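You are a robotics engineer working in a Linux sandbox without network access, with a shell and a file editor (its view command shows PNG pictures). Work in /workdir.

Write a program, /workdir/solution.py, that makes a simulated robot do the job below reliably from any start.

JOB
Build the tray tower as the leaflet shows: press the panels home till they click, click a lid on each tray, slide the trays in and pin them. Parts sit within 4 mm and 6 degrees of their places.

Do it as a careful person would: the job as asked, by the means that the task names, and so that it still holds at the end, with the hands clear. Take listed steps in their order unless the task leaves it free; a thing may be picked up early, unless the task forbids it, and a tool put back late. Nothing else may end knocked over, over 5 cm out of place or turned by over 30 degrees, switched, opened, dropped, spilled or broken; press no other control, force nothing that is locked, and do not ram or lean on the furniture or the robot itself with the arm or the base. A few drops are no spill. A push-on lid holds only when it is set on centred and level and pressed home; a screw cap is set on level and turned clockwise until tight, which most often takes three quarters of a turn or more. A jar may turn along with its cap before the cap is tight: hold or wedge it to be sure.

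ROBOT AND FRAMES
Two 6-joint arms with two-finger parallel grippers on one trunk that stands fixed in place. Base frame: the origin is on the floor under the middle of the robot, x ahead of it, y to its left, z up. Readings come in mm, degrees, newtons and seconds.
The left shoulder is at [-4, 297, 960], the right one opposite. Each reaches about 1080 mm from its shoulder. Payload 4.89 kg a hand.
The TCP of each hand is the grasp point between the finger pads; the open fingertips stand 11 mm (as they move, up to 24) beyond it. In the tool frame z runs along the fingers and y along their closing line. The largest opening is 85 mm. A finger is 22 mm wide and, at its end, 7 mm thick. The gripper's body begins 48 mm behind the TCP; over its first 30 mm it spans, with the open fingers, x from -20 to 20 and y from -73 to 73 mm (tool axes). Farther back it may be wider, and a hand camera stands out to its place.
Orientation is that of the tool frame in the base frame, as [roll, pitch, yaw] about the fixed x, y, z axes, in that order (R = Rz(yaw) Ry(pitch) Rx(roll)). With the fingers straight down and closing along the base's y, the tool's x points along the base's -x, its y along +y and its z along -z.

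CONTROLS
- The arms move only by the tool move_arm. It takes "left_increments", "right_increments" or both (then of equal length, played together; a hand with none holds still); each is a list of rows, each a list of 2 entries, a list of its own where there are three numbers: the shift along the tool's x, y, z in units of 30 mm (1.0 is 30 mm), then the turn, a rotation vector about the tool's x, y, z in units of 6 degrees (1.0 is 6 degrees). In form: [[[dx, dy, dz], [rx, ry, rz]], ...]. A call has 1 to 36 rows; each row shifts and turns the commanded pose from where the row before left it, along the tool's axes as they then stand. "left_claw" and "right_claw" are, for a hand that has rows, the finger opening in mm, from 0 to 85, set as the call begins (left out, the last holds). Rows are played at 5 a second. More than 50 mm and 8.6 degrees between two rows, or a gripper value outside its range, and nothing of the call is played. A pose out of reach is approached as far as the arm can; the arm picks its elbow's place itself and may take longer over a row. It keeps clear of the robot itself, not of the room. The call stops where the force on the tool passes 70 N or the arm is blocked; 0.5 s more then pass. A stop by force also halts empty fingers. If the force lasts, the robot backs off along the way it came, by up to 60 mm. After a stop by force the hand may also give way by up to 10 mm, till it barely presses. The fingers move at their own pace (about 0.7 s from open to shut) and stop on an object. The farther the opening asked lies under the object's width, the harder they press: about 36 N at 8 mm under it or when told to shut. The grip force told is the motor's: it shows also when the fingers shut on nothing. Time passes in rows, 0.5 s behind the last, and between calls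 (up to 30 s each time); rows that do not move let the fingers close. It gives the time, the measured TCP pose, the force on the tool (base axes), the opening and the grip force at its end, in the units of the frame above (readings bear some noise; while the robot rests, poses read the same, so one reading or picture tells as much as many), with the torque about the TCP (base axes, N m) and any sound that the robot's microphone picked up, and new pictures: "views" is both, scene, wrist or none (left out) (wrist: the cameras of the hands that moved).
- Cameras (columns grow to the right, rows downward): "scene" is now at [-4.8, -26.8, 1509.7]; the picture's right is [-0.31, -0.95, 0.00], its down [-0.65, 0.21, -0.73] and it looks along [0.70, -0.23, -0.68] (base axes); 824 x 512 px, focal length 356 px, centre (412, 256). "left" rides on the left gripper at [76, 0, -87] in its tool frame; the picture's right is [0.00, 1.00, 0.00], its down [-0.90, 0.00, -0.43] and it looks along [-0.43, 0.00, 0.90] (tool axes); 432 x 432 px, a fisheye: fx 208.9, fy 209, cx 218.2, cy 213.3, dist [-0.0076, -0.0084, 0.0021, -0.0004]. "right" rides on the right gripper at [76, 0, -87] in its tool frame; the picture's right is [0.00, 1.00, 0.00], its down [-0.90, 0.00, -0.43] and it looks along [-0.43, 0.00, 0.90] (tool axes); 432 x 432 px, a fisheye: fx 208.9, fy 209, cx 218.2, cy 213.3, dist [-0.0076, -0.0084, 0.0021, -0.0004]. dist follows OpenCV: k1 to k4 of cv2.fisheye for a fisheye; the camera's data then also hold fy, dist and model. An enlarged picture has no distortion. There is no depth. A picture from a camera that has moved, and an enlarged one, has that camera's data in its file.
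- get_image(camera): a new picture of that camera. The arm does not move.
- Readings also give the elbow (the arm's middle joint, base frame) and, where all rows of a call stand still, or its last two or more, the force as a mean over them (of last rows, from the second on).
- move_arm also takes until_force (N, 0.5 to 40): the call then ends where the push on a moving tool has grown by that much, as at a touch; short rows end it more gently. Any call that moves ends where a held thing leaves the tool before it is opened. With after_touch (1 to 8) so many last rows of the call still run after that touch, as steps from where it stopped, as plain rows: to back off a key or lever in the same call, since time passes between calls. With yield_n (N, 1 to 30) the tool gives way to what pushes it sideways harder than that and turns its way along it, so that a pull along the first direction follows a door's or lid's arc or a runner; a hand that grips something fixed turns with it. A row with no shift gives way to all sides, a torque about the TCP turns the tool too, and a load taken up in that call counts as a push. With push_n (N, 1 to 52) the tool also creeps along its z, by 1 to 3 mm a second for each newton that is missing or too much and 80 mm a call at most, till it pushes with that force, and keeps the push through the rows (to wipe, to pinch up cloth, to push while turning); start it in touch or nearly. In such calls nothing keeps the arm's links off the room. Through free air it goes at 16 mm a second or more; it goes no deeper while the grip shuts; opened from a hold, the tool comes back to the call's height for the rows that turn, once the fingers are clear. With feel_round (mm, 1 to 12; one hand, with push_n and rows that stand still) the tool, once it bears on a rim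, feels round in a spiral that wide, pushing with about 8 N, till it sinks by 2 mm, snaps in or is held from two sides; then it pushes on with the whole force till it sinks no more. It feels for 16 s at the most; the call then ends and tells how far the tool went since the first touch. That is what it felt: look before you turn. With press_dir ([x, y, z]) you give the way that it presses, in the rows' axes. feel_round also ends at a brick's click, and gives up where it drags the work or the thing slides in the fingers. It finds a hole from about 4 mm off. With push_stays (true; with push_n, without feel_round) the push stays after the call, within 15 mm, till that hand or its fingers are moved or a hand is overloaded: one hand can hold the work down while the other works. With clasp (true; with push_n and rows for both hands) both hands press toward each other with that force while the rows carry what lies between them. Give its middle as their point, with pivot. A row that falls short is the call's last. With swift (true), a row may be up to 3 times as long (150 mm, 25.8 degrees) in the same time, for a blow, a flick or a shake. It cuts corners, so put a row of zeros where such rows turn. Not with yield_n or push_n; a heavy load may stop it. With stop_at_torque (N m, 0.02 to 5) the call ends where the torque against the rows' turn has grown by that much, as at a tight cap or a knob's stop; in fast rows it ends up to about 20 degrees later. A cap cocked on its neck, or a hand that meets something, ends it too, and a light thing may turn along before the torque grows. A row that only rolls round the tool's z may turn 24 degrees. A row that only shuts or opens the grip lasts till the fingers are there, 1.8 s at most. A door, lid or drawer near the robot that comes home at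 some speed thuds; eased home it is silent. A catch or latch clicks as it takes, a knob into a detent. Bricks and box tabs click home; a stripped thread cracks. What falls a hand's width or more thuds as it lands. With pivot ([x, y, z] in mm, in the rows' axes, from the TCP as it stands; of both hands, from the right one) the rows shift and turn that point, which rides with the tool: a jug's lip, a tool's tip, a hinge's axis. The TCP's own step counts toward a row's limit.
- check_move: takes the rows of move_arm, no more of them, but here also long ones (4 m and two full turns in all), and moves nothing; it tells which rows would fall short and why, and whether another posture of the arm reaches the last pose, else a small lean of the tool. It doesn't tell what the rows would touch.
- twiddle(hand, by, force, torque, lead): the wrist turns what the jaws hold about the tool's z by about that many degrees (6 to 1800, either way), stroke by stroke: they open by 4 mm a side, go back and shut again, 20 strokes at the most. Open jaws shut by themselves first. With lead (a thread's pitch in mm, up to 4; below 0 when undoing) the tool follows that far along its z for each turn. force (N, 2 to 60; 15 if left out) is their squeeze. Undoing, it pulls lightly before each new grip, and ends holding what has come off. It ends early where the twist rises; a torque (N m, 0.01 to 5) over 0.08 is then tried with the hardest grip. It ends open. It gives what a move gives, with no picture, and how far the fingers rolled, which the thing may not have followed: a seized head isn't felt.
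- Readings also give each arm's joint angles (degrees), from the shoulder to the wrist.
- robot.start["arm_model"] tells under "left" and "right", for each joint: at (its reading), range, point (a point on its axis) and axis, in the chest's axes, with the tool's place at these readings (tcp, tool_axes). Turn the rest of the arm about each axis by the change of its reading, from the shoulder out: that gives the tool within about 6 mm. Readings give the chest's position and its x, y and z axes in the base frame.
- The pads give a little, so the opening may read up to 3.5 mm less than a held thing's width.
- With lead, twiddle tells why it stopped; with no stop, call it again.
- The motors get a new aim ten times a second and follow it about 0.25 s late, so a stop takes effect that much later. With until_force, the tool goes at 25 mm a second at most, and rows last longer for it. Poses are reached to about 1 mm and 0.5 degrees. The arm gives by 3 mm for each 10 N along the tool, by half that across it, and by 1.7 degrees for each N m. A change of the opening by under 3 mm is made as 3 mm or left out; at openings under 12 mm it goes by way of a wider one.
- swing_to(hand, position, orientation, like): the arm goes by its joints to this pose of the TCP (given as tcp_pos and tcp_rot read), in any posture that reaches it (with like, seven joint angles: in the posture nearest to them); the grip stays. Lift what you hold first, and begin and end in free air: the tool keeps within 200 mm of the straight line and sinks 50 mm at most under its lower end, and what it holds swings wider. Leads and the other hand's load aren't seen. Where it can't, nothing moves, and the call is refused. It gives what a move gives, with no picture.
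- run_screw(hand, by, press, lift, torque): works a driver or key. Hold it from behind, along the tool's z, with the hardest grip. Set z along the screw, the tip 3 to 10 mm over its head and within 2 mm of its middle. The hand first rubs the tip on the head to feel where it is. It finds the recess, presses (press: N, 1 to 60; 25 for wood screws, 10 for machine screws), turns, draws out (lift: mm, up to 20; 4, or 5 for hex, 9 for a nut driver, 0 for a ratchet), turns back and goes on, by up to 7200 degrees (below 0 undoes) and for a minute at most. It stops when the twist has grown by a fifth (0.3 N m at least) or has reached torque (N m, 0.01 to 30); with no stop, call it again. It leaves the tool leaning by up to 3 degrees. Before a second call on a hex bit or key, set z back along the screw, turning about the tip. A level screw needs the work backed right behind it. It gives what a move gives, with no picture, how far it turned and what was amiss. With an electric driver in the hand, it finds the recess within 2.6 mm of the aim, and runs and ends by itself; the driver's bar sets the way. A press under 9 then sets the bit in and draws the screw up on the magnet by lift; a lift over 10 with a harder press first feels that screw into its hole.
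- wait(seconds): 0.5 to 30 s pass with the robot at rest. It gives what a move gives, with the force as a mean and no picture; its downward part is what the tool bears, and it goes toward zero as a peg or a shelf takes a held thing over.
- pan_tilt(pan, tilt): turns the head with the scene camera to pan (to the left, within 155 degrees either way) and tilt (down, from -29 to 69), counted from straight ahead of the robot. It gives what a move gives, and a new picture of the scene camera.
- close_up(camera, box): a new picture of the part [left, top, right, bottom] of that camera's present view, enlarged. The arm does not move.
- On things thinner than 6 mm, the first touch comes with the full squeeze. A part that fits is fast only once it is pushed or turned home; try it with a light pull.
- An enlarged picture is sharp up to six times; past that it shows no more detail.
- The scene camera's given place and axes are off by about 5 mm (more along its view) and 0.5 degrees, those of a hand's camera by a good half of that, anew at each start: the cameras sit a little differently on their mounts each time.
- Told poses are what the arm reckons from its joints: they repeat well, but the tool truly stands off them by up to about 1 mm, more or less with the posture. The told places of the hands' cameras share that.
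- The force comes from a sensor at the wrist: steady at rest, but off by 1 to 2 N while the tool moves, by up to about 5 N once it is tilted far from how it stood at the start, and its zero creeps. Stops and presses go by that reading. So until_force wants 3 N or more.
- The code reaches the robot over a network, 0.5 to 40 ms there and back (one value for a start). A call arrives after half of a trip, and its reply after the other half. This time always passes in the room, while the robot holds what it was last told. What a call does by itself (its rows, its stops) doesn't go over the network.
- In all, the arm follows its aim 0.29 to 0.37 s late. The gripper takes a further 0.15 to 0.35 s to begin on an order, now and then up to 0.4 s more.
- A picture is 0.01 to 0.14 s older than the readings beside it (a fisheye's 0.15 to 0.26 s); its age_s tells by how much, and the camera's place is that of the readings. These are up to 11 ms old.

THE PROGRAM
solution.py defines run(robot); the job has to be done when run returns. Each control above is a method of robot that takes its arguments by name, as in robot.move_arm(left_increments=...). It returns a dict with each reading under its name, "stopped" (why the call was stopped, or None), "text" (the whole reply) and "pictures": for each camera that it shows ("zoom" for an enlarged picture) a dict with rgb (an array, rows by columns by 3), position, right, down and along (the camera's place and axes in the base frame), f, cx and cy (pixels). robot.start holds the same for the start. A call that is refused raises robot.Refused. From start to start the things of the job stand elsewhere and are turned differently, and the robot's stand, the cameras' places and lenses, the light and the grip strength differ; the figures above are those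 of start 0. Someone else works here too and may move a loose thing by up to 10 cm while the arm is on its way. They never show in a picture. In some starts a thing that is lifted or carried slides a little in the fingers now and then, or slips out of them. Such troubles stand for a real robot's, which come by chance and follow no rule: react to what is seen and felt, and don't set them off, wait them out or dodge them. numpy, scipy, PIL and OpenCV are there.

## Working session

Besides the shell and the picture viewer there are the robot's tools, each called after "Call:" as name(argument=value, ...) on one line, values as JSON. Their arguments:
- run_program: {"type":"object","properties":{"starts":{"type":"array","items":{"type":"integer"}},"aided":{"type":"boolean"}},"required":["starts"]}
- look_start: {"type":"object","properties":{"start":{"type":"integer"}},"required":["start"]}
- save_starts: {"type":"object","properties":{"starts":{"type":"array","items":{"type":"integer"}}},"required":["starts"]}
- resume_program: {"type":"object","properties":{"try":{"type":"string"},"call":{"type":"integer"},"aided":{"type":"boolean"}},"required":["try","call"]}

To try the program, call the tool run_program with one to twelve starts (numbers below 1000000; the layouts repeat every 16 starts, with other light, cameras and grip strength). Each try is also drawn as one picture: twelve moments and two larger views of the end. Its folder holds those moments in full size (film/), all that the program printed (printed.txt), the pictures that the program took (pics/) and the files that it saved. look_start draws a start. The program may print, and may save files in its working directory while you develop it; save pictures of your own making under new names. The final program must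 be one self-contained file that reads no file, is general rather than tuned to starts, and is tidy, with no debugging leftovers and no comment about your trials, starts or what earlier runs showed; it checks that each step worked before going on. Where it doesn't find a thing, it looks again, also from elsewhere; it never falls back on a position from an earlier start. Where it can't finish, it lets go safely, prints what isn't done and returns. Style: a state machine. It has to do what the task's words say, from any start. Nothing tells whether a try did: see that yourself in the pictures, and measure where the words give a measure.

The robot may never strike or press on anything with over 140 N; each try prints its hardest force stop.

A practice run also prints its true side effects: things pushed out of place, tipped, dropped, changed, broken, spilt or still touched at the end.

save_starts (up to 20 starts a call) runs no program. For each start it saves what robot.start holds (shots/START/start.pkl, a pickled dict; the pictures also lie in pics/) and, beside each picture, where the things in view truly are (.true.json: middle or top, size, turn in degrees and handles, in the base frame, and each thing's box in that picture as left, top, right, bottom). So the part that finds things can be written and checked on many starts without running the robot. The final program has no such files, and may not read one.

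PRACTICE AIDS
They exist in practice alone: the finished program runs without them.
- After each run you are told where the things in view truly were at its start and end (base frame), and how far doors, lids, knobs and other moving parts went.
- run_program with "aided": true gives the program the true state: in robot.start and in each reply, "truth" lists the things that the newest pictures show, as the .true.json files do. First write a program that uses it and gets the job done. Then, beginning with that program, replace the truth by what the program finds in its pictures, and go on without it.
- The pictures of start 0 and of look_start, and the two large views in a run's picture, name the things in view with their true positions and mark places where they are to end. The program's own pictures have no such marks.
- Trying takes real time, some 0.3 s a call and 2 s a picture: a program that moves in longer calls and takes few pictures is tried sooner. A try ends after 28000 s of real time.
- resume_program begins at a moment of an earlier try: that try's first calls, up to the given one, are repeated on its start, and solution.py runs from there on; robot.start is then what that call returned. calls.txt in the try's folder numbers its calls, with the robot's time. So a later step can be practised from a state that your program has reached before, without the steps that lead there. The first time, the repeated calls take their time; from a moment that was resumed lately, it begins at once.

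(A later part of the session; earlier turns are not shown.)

```bash
cd /workdir && cat src/f_motion.py
```

```text
# ---------------------------------------------------------------- what is where, and moving among it

class Setback(Exception):
    """A step did not go as planned."""


class NoWay(Setback):
    """A hand has no clear way to a pose; it has not moved."""


class Thing:
    """A part. It stands by itself, or rides on its parent: another part or a hand."""

    def __init__(self, name, kind=None):
        self.name, self.kind = name, kind or name
        self.shape = SHAPES[self.kind]
        self.parent, self.offset, self.children = None, None, []
        self.doubt = 0.0     # how far its place may be off
        self.last = None     # where it stood before it went missing
        self.fitted = False  # it has been checked in its final seat

    @property
    def place(self):
        return self.offset if self.parent is None else self.parent.place @ self.offset

    @property
    def root(self):
        return self.parent.root if isinstance(self.parent, Thing) else self

    @property
    def known(self):
        return self.root.offset is not None

    def put(self, offset, parent=None):
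        if isinstance(self.parent, Thing):
            self.parent.children.remove(self)
        self.parent, self.offset = parent, None if offset is None else squared(offset)
        if isinstance(parent, Thing):
            parent.children.append(self)

    def go_missing(self):
        self.last = levelled(self.place)
        self.put(None)

    @contextmanager
    def imagined(self, offset, parent=None):
        before = self.offset, self.parent
        self.put(offset, parent)
        try:
            yield
        finally:
            self.put(*before)

    def family(self):
        return [self] + [thing for child in self.children for thing in child.family()]

    def members(self):
        """The shapes of this part and of all that rides on it, with their poses in its frame."""
        return [(self.shape, EYE)] + [(shape, child.offset @ offset)
                                      for child in self.children for shape, offset in child.members()]

    def wire(self):
        return np.vstack([apply(offset, shape.wire) for shape, offset in self.members()])

    def boxes(self, grow=0.0):
        return placed_boxes(self.shape, self.place.tobytes(), grow)


@lru_cache(maxsize=500)
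def placed_boxes(shape, place, grow):
    return [box.placed(np.frombuffer(place).reshape(4, 4), grow) for box in shape.boxes]


class Room:
    """The table with the wall at its right edge, and the things on it."""

    def __init__(self, things):
        self.table = Thing("table")
        self.things = things
        self.bumps = []   # tool poses at which a travelling hand met something

    def standing(self):
        """The things that stand on the table by themselves."""
        return [thing for thing in self.things if thing.parent is None and thing.known]

    def missing(self):
        return [thing for thing in self.things if thing.parent is None and not thing.known]

    def boxes(self, without=(), grow=0.0):
        return [box for thing in self.things if thing.known and thing not in without for box in thing.boxes(grow)]

    def keep_out(self):
        """The next table and the back of this one; all of it, as long as something tall has not been found."""
        depth, width = TABLE_SIZE
        zones = [Box((0, depth), (width + 15, 2 * width), (-20, 150)), Box((depth - 40, depth), (0, 2 * width), (0, 900))]
        missing = {thing.kind for thing in self.missing()}
        if missing & {"rack", "block", "base"}:
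            zones.append(Box((0, depth), (0, width), (-20, 185)))
        if "leaflet" in missing:
            zones.append(Box((430, depth), (150, width), (0, 280)))
        return [zone.placed(self.table.place) for zone in zones]

    def margins(self, hand, tools, gap, load=None, ignore=(), beside=(), zones=True):
        """For each tool pose, the room to spare before the arm, the hand or its load meets a limit.

        load is a thing with its pose in the tool frame. Things in ignore count for nothing; those in beside
        are worked on: the pads and the load may touch them, and the rest of the hand may come close.
        """
        tools = np.asarray(tools)
        joints, spare, balls = hand.arm.solve(tools)
        low, high = hand.arm.limits.T
        centres, radii = balls[..., :3], balls[0, :, 3]
        to_table = inv(self.table.place)
        on_table = apply(to_table, centres)
        margins = [3 * np.minimum(joints - low - 4, high - joints - 4).min(axis=1), spare - 7,
                   3 * (62 - np.abs(joints[:, 4] - 90)),
                   (on_table[..., 1] - radii - 7 - self.table.doubt).min(axis=1),
                   (on_table[..., 2] - radii - 12).min(axis=1),
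                   (np.hypot(centres[..., 0], centres[..., 1]) - radii - 130).min(axis=1)]
        if np.min(margins) < -25:
            return np.min(margins, axis=0)

        points, slack = gripper_points(round(gap))
        touching = slack < 2
        if load:
            wire = apply(load[1], load[0].wire())
            points, slack = np.vstack([points, wire]), np.r_[slack, np.full(len(wire), 1.5)]
            touching = np.r_[touching, np.ones(len(wire), bool)]
            ignore = list(ignore) + load[0].family()
        points = points @ tools[:, :3, :3].transpose(0, 2, 1) + tools[:, None, :3, 3]
        on_table = apply(to_table, points)
        wall = on_table[..., 1] - self.table.doubt
        margins += [np.where(touching, 4 * wall, wall - 8).min(axis=1),
                    np.where(touching, 10 * on_table[..., 2] + 35, 4 * (on_table[..., 2] - slack)).min(axis=1)]

        other = hand.other.resting_balls()
        margins += [[ball_gap(some, other, radii) - 30 for some in centres],
                    [min(ball_gap(some[::7], other) - 30, ball_gap(some[::7], own[:24]) - 12)
                     for some, own in zip(points, balls)]]

        things = [thing for thing in self.things if thing.known and thing not in ignore]
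        worked_on = Boxes(box for thing in things if thing in beside for box in thing.boxes())
        rest = Boxes([box for thing in things if thing not in beside for box in thing.boxes(thing.root.doubt)]
                     + (self.keep_out() if zones else []))
        margins += [rest.clearance(centres, radii + 12), worked_on.clearance(centres, radii + 12),
                    rest.clearance(points, slack), 4 * worked_on.clearance(points[:, ~touching], slack[~touching], 8)]
        return np.min(margins, axis=0)

    def margin(self, *args, **options):
        return self.margins(*args, **options).min()

    def route(self, hand, start, goal, gap, load):
        """Tool poses from start to goal, clear of everything; None if there is no way."""
        ends = [self.margin(hand, [end], gap, load) for end in (start, goal)]
        if ends[1] < -3:
            return None

        def attempt(stops):
            path = [start]
            for stop in stops:
                leg = glide(hand.arm, path[-1], stop)
                if leg is None:
                    return None
                path += leg
            places = np.array(path)[:, :3, 3]
            if any(np.linalg.norm(place - bump[:3, 3]) < min(40, np.linalg.norm(place - places[0]))
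                   for bump in self.bumps for place in places):
                return None
            needed = np.minimum(12, np.min([end - 1.5 + 0.1 * np.linalg.norm(places - tool[:3, 3], axis=1)
                                            for end, tool in zip(ends, (start, goal))], axis=0))
            for some in (slice(2, None, 5), slice(None)):
                if len(path[some]) and np.any(self.margins(hand, path[some], gap, load) < needed[some]):
                    return None
            return path

        def raised(tool, height, back=0.0):
            toward = unit((hand.foot - tool[:3, 3]) * (1, 1, 0))
            return shift(*(back * toward + (0, 0, max(height - tool[2, 3], 0)))) @ tool

        def ways():
            yield [goal]
            top = max(start[2, 3], goal[2, 3])
            for back, rise in itertools.product((0, 50), (0, 25, 50, 80, 120, 170, 230)):
                yield [raised(start, top + rise, back), raised(goal, top + rise, back), goal]
            chance = np.random.default_rng(0)
            for _ in range(150):
                height = top + chance.uniform(0, 220)
                middle = (start[:3, 3] + goal[:3, 3]) / 2 + chance.uniform(-160, 160, 3)
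                via = shift(middle[0], middle[1], height) @ pointing(chance.uniform(-180, 180), chance.uniform(-15, 15))
                yield [raised(start, chance.uniform(start[2, 3], height), chance.choice((0, 40))), via,
                       raised(goal, chance.uniform(goal[2, 3], height), chance.choice((0, 40))), goal]

        return next(filter(None, map(attempt, ways())), None)


def ball_gap(points, balls, radii=0.0):
    """The least distance between balls round the points and other balls (x, y, z, radius)."""
    return ((cdist(points, balls[:, :3]) - balls[:, 3]).min(axis=1) - radii).min()


@lru_cache(maxsize=None)
def gripper_points(gap):
    """Points on the gripper, and the distance that each is to keep from things."""
    wires = [box.wire(8 if i < 2 else 16) for i, box in enumerate(gripper_boxes(gap))]
    return np.vstack(wires), np.hstack([np.full(len(wire), 1.5 if i < 2 else 4.0) for i, wire in enumerate(wires)])


def line(start, goal, step):
    """Evenly spaced poses on the straight way, without the start."""
    spin = Rotation.from_matrix(start[:3, :3].T @ goal[:3, :3]).as_rotvec(degrees=True)
    way = goal[:3, 3] - start[:3, 3]
    count = int(max(1, np.ceil(max(np.linalg.norm(way) / step, np.linalg.norm(spin) / min(step, 7)))))
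    return [shift(*(way * share)) @ start @ from_twist(np.r_[0, 0, 0, spin * share])
            for share in np.arange(1, count + 1) / count]


def glide(arm, start, goal):
    """Poses on the straight way that ease in and out, rolling the way round that the wrist allows."""
    axis = np.cross(start[:3, 2], goal[:3, 2])
    swing = unit(axis) * np.degrees(np.arctan2(np.linalg.norm(axis), start[:3, 2] @ goal[:3, 2]))
    roll = heading(inv(from_twist(np.r_[0, 0, 0, swing]) @ start) @ goal)
    way = goal[:3, 3] - start[:3, 3]
    if max(np.linalg.norm(way), abs(roll), np.linalg.norm(swing)) < 0.01:
        return []
    for total in (roll, roll - np.copysign(360, roll)):
        count = 1 + int(1.4 * max(np.linalg.norm(way) / 44, np.hypot(total, np.linalg.norm(swing)) / 8)) + 1
        time = np.arange(1, count + 1) / count
        path = [pose(from_twist(np.r_[0, 0, 0, swing * share])[:3, :3] @ start[:3, :3], start[:3, 3] + way * share)
                @ turn("z", total * share) for share in time - 0.45 * np.sin(2 * np.pi * time) / (2 * np.pi)]
        if np.abs(np.diff(arm.solve(np.array([start] + path))[0][:, 5])).max() < 90:
            return path
    return None


class Hand:
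    """One arm with its gripper and camera."""

    def __init__(self, name, link, room):
        self.name, self.link, self.room = name, link, room
        start = link.robot.start
        self.arm = Arm(start["arm_model"][name], np.array(start["chest position"]))
        self.foot = self.arm.foot * self.arm.mirror
        self.lens = Picture(start["pictures"][name])
        self.correction = EYE
        self.calibrated = False
        self.aim = self.place
        self.rest, self.rest_balls = None, None
        self.other = None
        self.load = None

    @property
    def place(self):
        reading = self.link.reading
        return pose(Rotation.from_euler("xyz", reading[self.name + "_tcp_rot"], degrees=True).as_matrix(),
                    reading[self.name + "_tcp_pos"])

    @property
    def gap(self):
        return float(np.clip(self.link.reading[self.name + "_finger_gap"], 0, OPEN))

    @property
    def force(self):
        return np.array(self.link.reading[self.name + "_ft_force"])

    def carrying(self):
        return self.load and (self.load, self.load.offset)

    def balls(self, tool):
        body = [np.r_[apply(tool, centre), radius] for centre, radius in
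                (((0, 0, -10), 62), ((0, 0, -70), 78), ((80, 0, -100), 30))]
        return np.vstack([self.arm.solve(tool)[2], body])

    def resting_balls(self):
        """The room that this arm takes up while the other one works."""
        return self.balls(self.place) if self.rest is None else self.rest_balls

    def rests_at(self, tool):
        self.rest, self.rest_balls = tool, self.balls(tool)

    def play(self, path, gap=None, still=1, free=True, **options):
        """Runs through the poses. Returns why the robot stopped, or None. free: the tool touches nothing."""
        path = list(path)
        path += [path[-1] if path else self.aim] * still
        if gap is not None:
            options[self.name + "_claw"] = float(np.clip(gap, 0, OPEN))
        stopped = None
        while path and not stopped:
            rows = []
            for tool in path[:36]:
                twist = to_twist(inv(self.aim) @ tool)
                rows.append([(twist[:3] / 30).tolist(), (twist[3:] / 6).tolist()])
                self.aim = tool
            path = path[36:]
            stopped = self.link.call("move_arm", **{self.name + "_increments": rows}, **options)["stopped"]
        distance, angle = difference(self.aim, self.place)
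        if stopped or "push_n" in options or (free and (distance > 3 or angle > 1.2)):
            self.aim = self.place
        elif free:
            self.aim = self.aim @ from_twist(0.25 * to_twist(inv(self.aim) @ self.place))
        return stopped

    def slide_by(self, way, step=5.0, **options):
        """Shifts the tool in a straight line, maybe in touch with something."""
        return self.play(line(self.aim, shift(*way) @ self.aim, step), free=False, **options)

    def settle(self, goal, point):
        """Creeps up on the goal until the point, given in the tool frame, is where it belongs."""
        self.play(line(self.aim, goal, 5))
        for _ in range(4):
            miss = apply(goal, point) - apply(self.place, point)
            if np.linalg.norm(miss[:2]) < 0.25:
                return
            self.play([shift(*(0.8 * miss)) @ self.aim], free=False)

    def travel(self, goal, gap=None):
        """Goes to the goal round everything that is known."""
        for _ in range(2):
            path = self.room.route(self, self.aim, goal, self.gap if gap is None else max(gap, self.gap), self.carrying())
            if path is None:
                raise NoWay(f"the {self.name} hand finds no clear way")
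            stopped = self.play(path[1:], gap)
            if stopped:
                if not self.load or self.gap > 1:
                    self.room.bumps.append(self.place)
                raise Setback(f"the {self.name} hand was stopped on its way: {stopped}")
            distance, angle = difference(goal, self.place)
            if distance < 3 and angle < 1.5:
                return
        raise Setback(f"the {self.name} hand does not get to its goal")

    def rise(self, height):
        """Goes straight up until the hand and its load are this high over the table, if the arm reaches."""
        lowest = min([self.aim[2, 3] - 25] + ([apply(self.load.place, self.load.wire())[:, 2].min()] if self.load else []))
        if lowest < TABLE_HEIGHT + height:
            path = line(self.aim, shift(z=TABLE_HEIGHT + height - lowest) @ self.aim, 15)
            margins = [self.room.margin(self, [tool], self.gap, ignore=self.room.things, zones=False) for tool in path]
            self.play(tool for tool, margin in itertools.takewhile(lambda pair: pair[1] > min(0, margins[0] - 2),
                                                                   zip(path, margins)))

    def face(self, point, views, bearing=None):
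        """Goes to the first of the views of the point that it can reach: (yaw, pitch, distance) of the camera.

        The yaw counts from the bearing, or else from the line between the shoulder and the point.
        """
        if bearing is None:
            bearing = np.degrees(np.arctan2(point[1] - self.foot[1], point[0] - self.foot[0]))
        for yaw, pitch, distance in views:
            tool = pointing(bearing + yaw, pitch - 10.5)
            sight = tool @ CAMERA @ turn("x", 15)
            tool = shift(*(point - distance * sight[:3, 2] - sight[:3, 3])) @ tool
            if self.room.margin(self, [tool], self.gap, self.carrying()) > 10:
                with suppress(NoWay):
                    self.travel(tool)
                    return True
        return False

    def picture(self, points=None):
        """The whole picture of this hand's camera, or an enlarged one of the points."""
        self.lens.frame = self.place @ CAMERA @ self.correction
        boxes = [box.placed(self.place, 1.5) for box in gripper_boxes(self.gap)[:-1]]
        return Picture(self.link.picture(self.name, self.lens, points), self.correction, boxes,
                       self.other.resting_balls())


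class Link:
    """The calls to the robot, with its latest readings and the clicks that it has heard."""

    def __init__(self, robot):
        self.robot = robot
        self.reading = dict(robot.start)
        self.clicks = 0

    def call(self, control, **arguments):
        try:
            reply = getattr(self.robot, control)(**arguments)
        except self.robot.Refused as refusal:
            raise Setback(f"{control} was refused: {refusal}") from refusal
        self.reading.update(reply)
        self.clicks += sum(text.count("snap") + text.count("click")
                           for text in reply["text"].splitlines() if text.startswith("heard"))
        return reply

    def picture(self, camera, view, points):
        if points is None:
            return self.call("get_image", camera=camera)["pictures"][camera]
        pixels = view.project(points)
        size = np.array(view.rgb.shape[1::-1])
        reach = size if view.bend is None else 0.85 * view.focal
        low = np.maximum(np.maximum(pixels.min(axis=0) - 5, view.middle - reach), 0)
        high = np.minimum(np.minimum(pixels.max(axis=0) + 5, view.middle + reach), size - 1)
        if np.any(high - low < 12):
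            raise Setback(f"the {camera} camera does not face what it is to look at")
        return self.call("close_up", camera=camera, box=np.r_[low, high].astype(int).tolist())["pictures"]["zoom"]
```

```bash
cd /workdir && cat src/g_plan.py
```

```text
# ---------------------------------------------------------------- choosing grasps and places

class State(Enum):
    SURVEY = auto()
    SEARCH = auto()
    PLAN = auto()
    PICK = auto()
    CARRY = auto()
    PRESS = auto()
    SLIDE = auto()
    THREAD = auto()
    LAY = auto()
    RELEASE = auto()
    CHECK = auto()
    RECOVER = auto()
    FINISH = auto()
    DONE = auto()


HOVER = 55.0        # the height over a grasp from which the hand looks, and to which it lifts
AMPLE = 14.0        # more room than this makes a move no better
LEANS = (0, 10, -10, 20, -20, 30, -30, 40, -40)
TRAY_ENTRY = -100.0
TRAY_WAY_OUT = (0, -30, 35)
LONGEST_SEARCH = 45.0   # seconds spent on looking for a free spot
FACING = -90.0      # on the table, the heading of a tray or the tower whose front is toward the robot

Grasp = namedtuple("Grasp", "tool lean width opening cost askew")
Move = namedtuple("Move", "thing seat hand grasp")


def grasps_at(spot, yaws, width, opening, cost=0.0, leans=LEANS, askew=False):
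    """Tool poses in a part's frame that pinch it at the spot, with the pads' lowest corner at the spot's height."""
    def tool(yaw, lean):
        tips = shift(np.clip(0.24 * lean, -7, 7), 0, 11 * abs(np.sin(np.radians(lean))))
        return shift(*spot) @ turn("z", yaw) @ tips @ pointing(0, lean) @ shift(z=-fingertip(width))

    return [Grasp(tool(yaw, lean), lean, width, opening, cost + max(0.1 * lean, -0.15 * lean), askew)
            for yaw in yaws for lean in leans]


def knob_grasps(height, width, length):
    """Pinches of an oblong knob. Those askew may turn the part; they only serve to fetch it from a corner."""
    spot = (0, 0, height)
    return (grasps_at(spot, ACROSS, width, width + 17) + grasps_at(spot, LENGTHWISE, length, length + 17, 2)
            + grasps_at(spot, (70, 110, -70, -110), width, width + 26, 9, LEANS[3:], askew=True)
            + grasps_at(spot, (20, 160, -20, -160), length, length + 17, 11, LEANS[3:], askew=True))


ACROSS, LENGTHWISE = (90, -90), (0, 180)
GRASPS = {
    **dict.fromkeys(PANELS, grasps_at((0, 0, PANEL_HEIGHT - 22), ACROSS, 6, 24, 0, (0, 10, 20, 30, 40))
                    + grasps_at((0, 0, PANEL_HEIGHT - 22), ACROSS, 6, 24, 4, (-10, -20, -30, -40))),
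    "top": knob_grasps(TOP_PLATE + 3, 14, 44),
    "lid": knob_grasps(LID_PLATE + 1.3, 12, 36),
    "pin": grasps_at((0, 0, PIN_LENGTH - PIN_HEAD + 2), range(0, 360, 30), 18, 38),
}
TRAY_GRASPS = (grasps_at((0, -65, 2), ACROSS, 26, 40, 1, LEANS + (15, 25, 35))
               + grasps_at((0, 0, 3), ACROSS, 54, 68) + grasps_at((0, 25, 3), ACROSS, 54, 68, 1))
OPEN_TRAY_GRASPS = (grasps_at((0, -57.5, 4.5), LENGTHWISE, 33, 48, 2) + grasps_at((0, 42.5, 4.5), LENGTHWISE, 3, 20, 6)
                    + grasps_at((25.5, 0, 4.5), ACROSS, 3, 20, 6) + grasps_at((-25.5, 0, 4.5), ACROSS, 3, 20, 6))


def grasps_of(thing):
    """The ways to hold a part. A closed tray can be lifted by its lid, and the base by its top or else by a panel."""
    handles = ([child for child in thing.children if child.kind in ("lid", "top")]
               or [child for child in thing.children if child.kind in PANELS])
    riders = [grasp._replace(tool=child.offset @ grasp.tool, cost=grasp.cost + 1)
              for child in handles for grasp in GRASPS[child.kind] if not grasp.askew]
    if thing.kind in TRAYS:
        return TRAY_GRASPS + (riders or OPEN_TRAY_GRASPS)
    return GRASPS.get(thing.kind, riders)


def in_tower(thing):
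    return thing.kind in TRAYS and isinstance(thing.parent, Thing)


def approach(thing):
    """The shift from which a hand comes to a thing: from above, but from the front to a tray in the tower."""
    return thing.parent.place[:3, :3] @ TRAY_WAY_OUT if in_tower(thing) else HOVER * UP


def lift(thing):
    """The shift that takes a thing clear of what it rests in."""
    return thing.parent.place[:3, :3] @ (0, TRAY_ENTRY - 12, 2) if in_tower(thing) else HOVER * UP


class Seat:
    """Where a part is to go: a pose on its parent (None: on the table), and the shifts that lead there."""

    def __init__(self, parent, offset, lead_in, action, way_out=(0, 0, HOVER)):
        self.parent, self.offset, self.lead_in, self.action, self.way_out = parent, offset, lead_in, action, way_out

    @property
    def frame(self):
        return EYE if self.parent is None else self.parent.place

    def place(self, off=(0, 0, 0)):
        return self.frame @ shift(*off) @ self.offset

    def neighbours(self):
        return self.parent.root.family() if self.parent else []


def table_seat(place):
    return Seat(None, place, [(0, 0, 35)], State.LAY)


def lid_seats(tray):
    return [Seat(tray, ON_TRAY @ turn("z", yaw), [(0, 0, 45), (0, 0, 9)], State.PRESS) for yaw in (0, 180)]


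def tower_seats(base, kind):
    offset = IN_TOWER[kind]
    if kind in TRAYS:
        return [Seat(base, offset, [(0, TRAY_ENTRY - 12, 45), (0, TRAY_ENTRY, 7)], State.SLIDE, TRAY_WAY_OUT)]
    if kind == "pin":
        return [Seat(base, offset @ turn("z", yaw), [(0, 0, 140)], State.THREAD, (0, -10, HOVER))
                for yaw in range(0, 360, 30)]
    if kind == "top":
        return [Seat(base, offset, [(0, 0, 45), (0, 0, 13)], State.PRESS)]
    if kind == "back":
        return [Seat(base, offset, [(0, 0, 45), (0, 0, 17)], State.PRESS)]
    return [Seat(base, offset, [(0, -16, 45), (0, -3, 17)], State.PRESS)]


class Planner:
    """Chooses the next part to move, the hand, the grasp and the seat."""

    def __init__(self, room, parts, hands):
        self.room, self.parts, self.hands = room, parts, hands
        self.base = parts["base"]
        self.favourite = None
        self.failures = Counter()
        self.seat_margins = {}   # those worked out for the move that is being chosen

    def note_failure(self, move):
        self.failures[move.thing, move.hand, move.grasp.tool.tobytes()] += 1

    def forget_failure(self, move):
        self.failures[move.thing, move.hand, move.grasp.tool.tobytes()] -= 1

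    def pick_margin(self, hand, thing, grasp):
        tools = [shift(*way) @ thing.place @ grasp.tool for way in np.linspace(0, approach(thing), 4)]
        return self.room.margin(hand, tools, grasp.opening, ignore=[thing], beside=thing.root.family())

    def seat_margin(self, hand, thing, grasp, seat):
        stops = list(seat.lead_in) + [np.array(seat.lead_in[-1]) / 2, (0, 0, 0)]
        margin = self.room.margin(hand, [seat.place(off) @ grasp.tool for off in stops], grasp.width,
                                  (thing, inv(grasp.tool)), beside=seat.neighbours())
        if margin < 0:
            return margin
        leaving = [seat.place(off) @ grasp.tool for off in ((0, 0, 0), seat.way_out)]
        return min(margin, self.room.margin(hand, leaving, grasp.width + 10, ignore=thing.family(),
                                            beside=seat.neighbours()))

    def known_seat_margin(self, hand, thing, grasp, seat):
        scene = tuple(other.offset.tobytes() for other in self.room.standing() if other is not thing)
        key = hand, thing, grasp.tool.tobytes(), seat.offset.tobytes(), scene
        if key not in self.seat_margins:
            self.seat_margins[key] = self.seat_margin(hand, thing, grasp, seat)
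        return self.seat_margins[key]

    def holds(self, thing, action, steepest=90):
        """Each hand and grasp with its cost, the cheapest first. Pressing is best done upright."""
        options = [(grasp.cost + 0.004 * grasp.lean ** 2 * (action is State.PRESS) + 3 * (hand is not self.favourite)
                    + 2 * (not hand.calibrated) + 4 * self.failures[thing, hand, grasp.tool.tobytes()], hand, grasp)
                   for hand in self.hands for grasp in grasps_of(thing)
                   if action is not State.PRESS or (abs(grasp.lean) <= steepest and not grasp.askew)]
        return sorted(options, key=lambda option: option[0])

    def has_way(self, move):
        thing, seat, hand, grasp = move
        over, before = shift(*lift(thing)) @ thing.place @ grasp.tool, seat.place(seat.lead_in[0]) @ grasp.tool
        return self.room.route(hand, over, before, grasp.width, (thing, inv(grasp.tool))) is not None

    def direct(self, things, seats, least, steepest=90):
        """The best move that takes one of the things straight to one of the seats, or None."""
        best, best_mark = None, -np.inf
        options = [hold + (thing,) for thing in things for hold in self.holds(thing, seats[0].action, steepest)]
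        for cost, hand, grasp, thing in sorted(options, key=lambda option: option[0]):
            for seat in seats:
                needed = max(least, best_mark + cost + 0.01)
                if needed > AMPLE:
                    return best
                margin = min(self.known_seat_margin(hand, thing, grasp, seat), AMPLE)
                if margin >= needed:
                    margin = min(margin, self.pick_margin(hand, thing, grasp))
                    if margin >= needed and self.has_way(Move(thing, seat, hand, grasp)):
                        best, best_mark = Move(thing, seat, hand, grasp), margin - cost
        return best

    def can_seat(self, thing, seats, least, steepest=90):
        """Whether some hand could put the thing into one of the seats, were it holding it."""
        return any(self.known_seat_margin(hand, thing, grasp, seat) >= least
                   for _, hand, grasp in self.holds(thing, seats[0].action, steepest) for seat in seats)

    def can_pick(self, things, least):
        return any(self.pick_margin(hand, thing, grasp) >= least
                   for thing in things for _, hand, grasp in self.holds(thing, State.LAY))

    def free_spots(self, thing, best_yaw):
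        """Poses on the table that keep clear of its edges and of all other things, the nearest first."""
        table = self.room.table.place
        x, y, _ = apply(inv(table), thing.place[:3, 3])
        spacing, clearance = (20, 8) if thing is self.base else (40, 16)
        steps = spacing * np.arange(-16, 17)
        spots = sorted(itertools.product(steps, steps, range(-180, 180, 30)),
                       key=lambda spot: np.hypot(*spot[:2]) + abs(spot[2]))
        others = self.room.boxes(thing.family())
        solids, centres = Boxes(others), np.array([[box.frame[:3, 3] for box in others]])
        for dx, dy, yaw in spots:
            spot = flat(x + dx, y + dy, 0, best_yaw + yaw)
            points = apply(spot, thing.shape.wire)
            if points[:, :2].min() < 20 or points[:, 0].max() > 480 or points[:, 1].max() > TABLE_SIZE[1] - 20:
                continue
            own = Boxes(box.placed(table @ spot) for box in thing.shape.boxes)
            if solids.clearance(apply(table, points)[None])[0] > clearance and own.clearance(centres)[0] > 0:
                yield table @ spot

    def relocation(self, thing, least, suits):
        """A move to a free spot on the table at which suits() holds, or None."""
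        holds = [(self.pick_margin(hand, thing, grasp), cost, hand, grasp)
                 for cost, hand, grasp in self.holds(thing, State.LAY)]
        holds = sorted((hold for hold in holds if hold[0] >= least), key=lambda hold: hold[1] - min(hold[0], AMPLE))
        deadline = time.process_time() + LONGEST_SEARCH
        for place in itertools.islice(self.free_spots(thing, FACING), 800 if holds else 0):
            if time.process_time() > deadline:
                break
            seat = table_seat(place)
            move = next((Move(thing, seat, hand, grasp) for _, _, hand, grasp in holds[:10]
                         if self.seat_margin(hand, thing, grasp, seat) >= least + 2), None)
            if move:
                with thing.imagined(place):
                    good = suits()
                if good and self.has_way(move):
                    return move
        return None

    def stands_well(self, thing, least):
        """Whether a tray can go straight into the tower, or the tower can take all that is still out."""
        if thing.kind in TRAYS:
            return self.direct([thing], tower_seats(self.base, thing.kind), least) is not None
        return thing is not self.base or not self.parts["top"].fitted or all(
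            self.can_seat(self.parts[name], tower_seats(self.base, name), least)
            for name in TRAYS + ("pin",) if not self.parts[name].fitted)

    def clearings(self, things, least):
        """Moves that take a neighbour out of the way of the hand that is to pick up one of the things."""
        for other in self.room.standing():
            if other not in things and grasps_of(other):
                with other.imagined(shift(z=-TABLE_HEIGHT)):
                    helps = self.can_pick(things, least + 4)
                if helps:
                    yield self.relocation(other, least, lambda: self.can_pick(things, least + 4)
                                          and self.stands_well(other, least + 2))

    def options(self, things, seats, least):
        """Moves toward getting one of the things into one of the seats, the plainest first; None for each that fails."""
        host, roomy = seats[0].parent, least + 2
        if not self.stands_well(self.base, least):
            yield self.relocation(self.base, least, lambda: self.stands_well(self.base, least + 6))
        yield self.direct(things, seats, least, steepest=30 if least else 90)
        if not self.can_pick(things, least):
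            yield from self.clearings(things, least)
        elif things[0].parent is not None:
            yield self.relocation(host, least, lambda: self.direct(things, seats, roomy, steepest=20))
        elif self.can_seat(things[0], seats, roomy, steepest=20):
            for thing in things:
                yield self.relocation(thing, least, lambda: self.direct([thing], seats, roomy, steepest=20))
        else:
            if not self.can_pick([host], least):
                yield from self.clearings([host], least)
            yield self.relocation(host, least, lambda: self.can_seat(things[0], seats, least + 6, steepest=20)
                                  and self.stands_well(host, roomy))

    def put_away(self, move):
        """A seat for the held thing that is no step forward: its holder, or a free spot on the table."""
        thing, _, hand, grasp = move
        grasp = grasp._replace(tool=inv(thing.offset))
        if thing.kind == "pin":
            seats = [Seat(self.parts["block"], IN_HOLDER["pin"] @ turn("z", yaw), [(0, 0, 70), (0, 0, 47)], State.LAY)
                     for yaw in range(0, 360, 30)]
        elif thing.kind in PANELS:
            seats = [Seat(self.parts["rack"], IN_HOLDER[thing.kind], [(0, 0, 45), (0, 0, 17)], State.LAY)]
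        else:
            seats = map(table_seat, self.free_spots(thing, heading(inv(self.room.table.place) @ thing.place)))
        return next((seat for seat in itertools.islice(seats, 200)
                     if (seat.parent is None or seat.parent.known) and self.seat_margin(hand, thing, grasp, seat) >= 0), None)

    def next_move(self, name):
        """The next move toward fitting the named part, or None if there is none."""
        part, self.seat_margins = self.parts[name], {}
        things, seats = [part], tower_seats(self.base, name)
        if name in TRAYS and not part.children:
            things, seats = [thing for thing in self.room.standing() if thing.kind == "lid"], lid_seats(part)
        return next((move for least in (4, 0) for move in self.options(things, seats, least) if move), None)
```

```bash
cd /workdir && cat src/h_eyes.py
```

```text
# ---------------------------------------------------------------- keeping track of things

SURE = 0.6           # the share of a part's edges that has to show where it is expected
EXACT = 1.5          # the doubt that a close look leaves at the most
HAND_DOUBT = 6.0
SCENE_DOUBT = 20.0
OVERVIEWS = [(yaw, pitch, distance) for distance in (340, 420) for pitch in (10, 25, 40, 55)
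             for yaw in (0, 35, -35, 80, -80)]
CALIBRATION_VIEWS = ((0, 15), (0, 42), (80, 28), (-80, 28), (40, 20), (-40, 20), (120, 15), (-120, 15))
FRONT_VIEWS = list(itertools.product((0, 25, -25, 60, -60), (18, 30, 42), (300, 350, 400)))


class Sight(Enum):
    THERE = auto()
    DOUBTFUL = auto()
    GONE = auto()
    HIDDEN = auto()


def verdict(fit):
    if fit.silhouette < 20:
        return Sight.HIDDEN
    return Sight.THERE if fit.match > SURE else Sight.DOUBTFUL if fit.match > 0.42 else Sight.GONE


class Eyes:
    """Finds the things with the three cameras and keeps their places up to date."""

    def __init__(self, link, room, parts, hands):
        self.link, self.room, self.hands = link, room, hands
        self.base = parts["base"]
        self.scene_lens = Picture(link.robot.start["pictures"]["scene"])
        self.looks = Counter()   # by hand and spot

    def scene_picture(self, data):
        boxes = [box.placed(hand.place, 8) for hand in self.hands for box in gripper_boxes(hand.gap)]
        balls = np.vstack([hand.arm.solve(hand.place)[2] + (0, 0, 0, 8) for hand in self.hands])
        return Picture(data, EYE, boxes, balls)

    def work_area(self):
        """Points that span the part of the table that the arms can reach."""
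        return apply(self.room.table.place, list(itertools.product(
            np.linspace(0, 560, 8), np.linspace(0, TABLE_SIZE[1], 10), (0, 130))))

    def find_table(self, data):
        self.scene_lens = picture = self.scene_picture(data)
        ahead = picture.frame[:3, 2]
        place, score = find_table([picture], np.degrees(np.arctan2(ahead[1], ahead[0])) + 15)
        fit = Fit(self.room.table.members(), place, picture, (16, 16, 4, 0.2, 0.2, 2))
        debug("table", score, fit.quality)
        if score < 0.6 or fit.quality < 0.35:
            raise Setback("the table is not in view")
        self.room.table.put(levelled(fit.place))
        self.room.table.doubt = SCENE_DOUBT

    def scan_scene(self):
        leaflet = apply(self.room.table.place, [(640, 250, 280), (640, 750, 280)])
        data = self.link.picture("scene", self.scene_lens, np.vstack([self.work_area(), leaflet]))
        for thing in self.room.missing():
            self.find(thing, self.scene_picture(data), SCENE_DOUBT)

    def find(self, thing, picture, doubt):
        """Looks for the thing all over the table."""
        finder = Finder(picture, self.room.table.place, self.room.boxes(thing.family(), 2))
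        place = finder.find(thing.members(), thing.last, swing=35 if thing.kind == "leaflet" else 180)
        debug("find", thing.name, None if place is None else (place[:2, 3], heading(place)))
        if place is not None:
            thing.put(place)
            thing.doubt = doubt

    def fit(self, thing, picture, play):
        return Fit(thing.members(), levelled(thing.place), picture, play, self.room.boxes(thing.family(), 1))

    def locate(self, thing, picture, reach=10.0, refine=True):
        """Measures a thing near where it is thought to stand. Keeps a result that is clearly new or, to refine, exact."""
        reach += thing.doubt
        fit = self.fit(thing, picture, (reach, reach, 1.5, 0.1, 0.1, 2 + reach / 3))
        debug("locate", thing.name, to_twist(inv(thing.place) @ fit.place)[[0, 1, 2, 5]], fit.quality, fit.agreement, fit.silhouette, fit.spread[[0, 1, 5]], fit=fit)
        doubt = 3 * fit.spread[:2].max()
        moved = difference(thing.place, fit.place)[0] > doubt + thing.doubt + 2.5
        if verdict(fit) is Sight.THERE and (moved or (refine and doubt < max(thing.doubt, EXACT))):
            thing.put(fit.place)
            thing.doubt = doubt if doubt > EXACT else 0.0
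        return verdict(fit)

    def see_load(self, hand, picture):
        """Measures how the held thing sits in the fingers. It counts as having slid only where that shows clearly."""
        load, pads = hand.load, hand.place @ shift(z=10)
        down = -pads[2, :3] * (1, 0, 1)
        blockers = self.room.boxes(load.family(), 1)

        def attempt(drop, tilt, play):
            start = pads @ shift(*(drop * down)) @ turn("y", tilt) @ inv(pads) @ load.place
            return Fit(load.members(), start, picture, play, blockers, hand.place)

        def clearness(fit):
            return 0.6 * fit.telling + 0.4 * fit.agreement

        def mark(fit):
            twist = to_twist(inv(pads) @ fit.place @ inv(load.place) @ pads)
            drop = twist[:3] @ down
            way = max(drop, -1.5 * drop) + 2.5 * np.linalg.norm(twist[:3] - drop * down)
            return clearness(fit) - 0.012 * way - 0.02 * abs(twist[4]) - 0.02 * (fit is not firm)

        fit = firm = attempt(0, 0, (1.5, 0.7, 1.5, 0.4, 1, 0.4))
        if clearness(firm) < 0.92:
            fit = max([firm] + [attempt(drop, tilt, (2, 0.7, 3, 0.4, 2.5, 0.4))
                                for drop in (0, 5, 10, -5, -10) for tilt in (0, 4, 8, -4, -8)], key=mark)
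        debug("load", load.name, "firm" if fit is firm else "slid", to_twist(inv(hand.place) @ fit.place @ inv(load.offset)), clearness(firm), clearness(fit), fit.agreement, fit.count, fit=fit, held=(hand.place, load.offset))
        if fit.count < 20:
            return Sight.HIDDEN
        if fit.agreement < 0.45:
            return Sight.DOUBTFUL
        load.put(inv(hand.place) @ fit.place, hand)
        return Sight.THERE

    def see_tray(self, tray, picture):
        """Measures how far a tray has gone into the tower."""
        fit = Fit(tray.members(), tray.place, picture, (1, 14, 0.5, 0.1, 0.3, 1), self.room.boxes(tray.family(), 0.5))
        debug("tray", tray.name, to_twist(inv(tray.place) @ fit.place), fit.quality, fit.agreement, fit.count, fit.spread[:3], fit=fit)
        if fit.count > 20 and fit.agreement > 0.5:
            tray.put(tray.offset @ shift(y=to_twist(inv(tray.place) @ fit.place)[1]), tray.parent)

    def tower_picture(self, hand):
        """A picture of the tower from above its front, where nothing in the hand hides it."""
        if not hand.face(apply(self.base.place, (0, -50, 30)), FRONT_VIEWS, heading(self.base.place) + 90):
            raise Setback(f"the {hand.name} camera gets no view of the tower's front")
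        return hand.picture(apply(self.base.place, self.base.wire()))

    def tower_gives_way(self, hand):
        """Whether the tower shows farther back than it stood, as when a tray pushes it along."""
        base = self.base
        picture, blockers = hand.picture(apply(base.place, base.wire())), self.room.boxes(base.family(), 1)
        stays, gone = (Fit(base.members(), base.place @ shift(y=back), picture, (1.5, play, 0.5, 0.1, 0.1, 1.5), blockers)
                       for back, play in ((0, 2.5), (25, 4)))
        debug("midway", "base", to_twist(inv(base.place) @ stays.place), stays.match, stays.count, to_twist(inv(base.place) @ gone.place)[1], gone.match, gone.count, fit=stays)
        return gone.match > stays.match + 0.12 and gone.count > 50

    def look_over(self, hand, point):
        """Checks all that the hand's camera shows round a point, from a new side each time, and finds what is missing."""
        spot = hand.name, round(point[0] / 120), round(point[1] / 120)
        first = 3 * self.looks[spot] % len(OVERVIEWS)
        self.looks[spot] += 1
        if not hand.face(np.r_[point[:2], TABLE_HEIGHT], OVERVIEWS[first:] + OVERVIEWS[:first]):
            return
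        picture = hand.picture()
        for thing in self.room.standing() + [self.room.table] if hand.calibrated else ():
            if thing.kind in ("leaflet", "table"):
                if thing.doubt:
                    self.locate(thing, picture, 0)
            elif picture.scale(thing.place[:3, 3]) > 0.38 and self.locate(thing, picture) is Sight.GONE:
                thing.go_missing()
        for thing in self.room.missing():
            self.find(thing, picture, HAND_DOUBT)

    def calibrate(self, hand):
        """Works out how the hand's camera sits on its mount, from views of the base from all sides."""
        base, sights = self.base, []
        for yaw, pitch in CALIBRATION_VIEWS:
            middle = apply(base.place, (0, 0, BASE_HEIGHT))
            views = [(yaw, pitch + more, distance) for distance in (250, 320) for more in (0, 12, -12)]
            if len(sights) < 5 and hand.face(middle, views):
                picture = hand.picture(apply(base.place, base.wire()))
                sight, play = unit(middle - picture.eye), (base.doubt + 8, base.doubt + 8, 5, 1, 1, 5)
                fit = max((Fit(base.members(), shift(*(depth * sight)) @ base.place, picture, play,
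                               self.room.boxes(base.family(), 1)) for depth in (0, 7, -7)), key=lambda fit: fit.match)
                debug("cal", yaw, pitch, fit.quality, fit.agreement, fit.count, fit=fit)
                if verdict(fit) is Sight.THERE and fit.match > 0.8:
                    sights.append((picture.told, inv(picture.told) @ fit.place @ shift(z=BASE_HEIGHT)))
                    base.put(levelled(fit.place))
                    base.doubt = HAND_DOUBT
        if len(sights) < 3:
            base.go_missing()
            raise Setback(f"the {hand.name} camera has too few views of the base")

        def misfit(values):
            seen = base.place @ flat(*values[6:]) @ shift(z=BASE_HEIGHT)
            misses = [to_twist(inv(seen) @ camera @ from_twist(values[:6]) @ sight) / (0.3, 0.3, 0.3, 0.15, 0.15, 0.1)
                      for camera, sight in sights]
            return np.r_[np.ravel(misses), values[:6] / (3, 3, 3, 0.3, 0.3, 0.3), values[8]]

        solution = least_squares(misfit, np.zeros(10))
        debug("calibrated", hand.name, solution.x, np.abs(solution.fun).max())
        if np.abs(solution.fun).max() > 6:
            raise Setback(f"the {hand.name} camera's views of the base do not agree")
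        hand.correction, hand.calibrated = from_twist(solution.x[:6]), True
        base.put(base.place @ flat(*solution.x[6:]))
        base.doubt = 0.0
```

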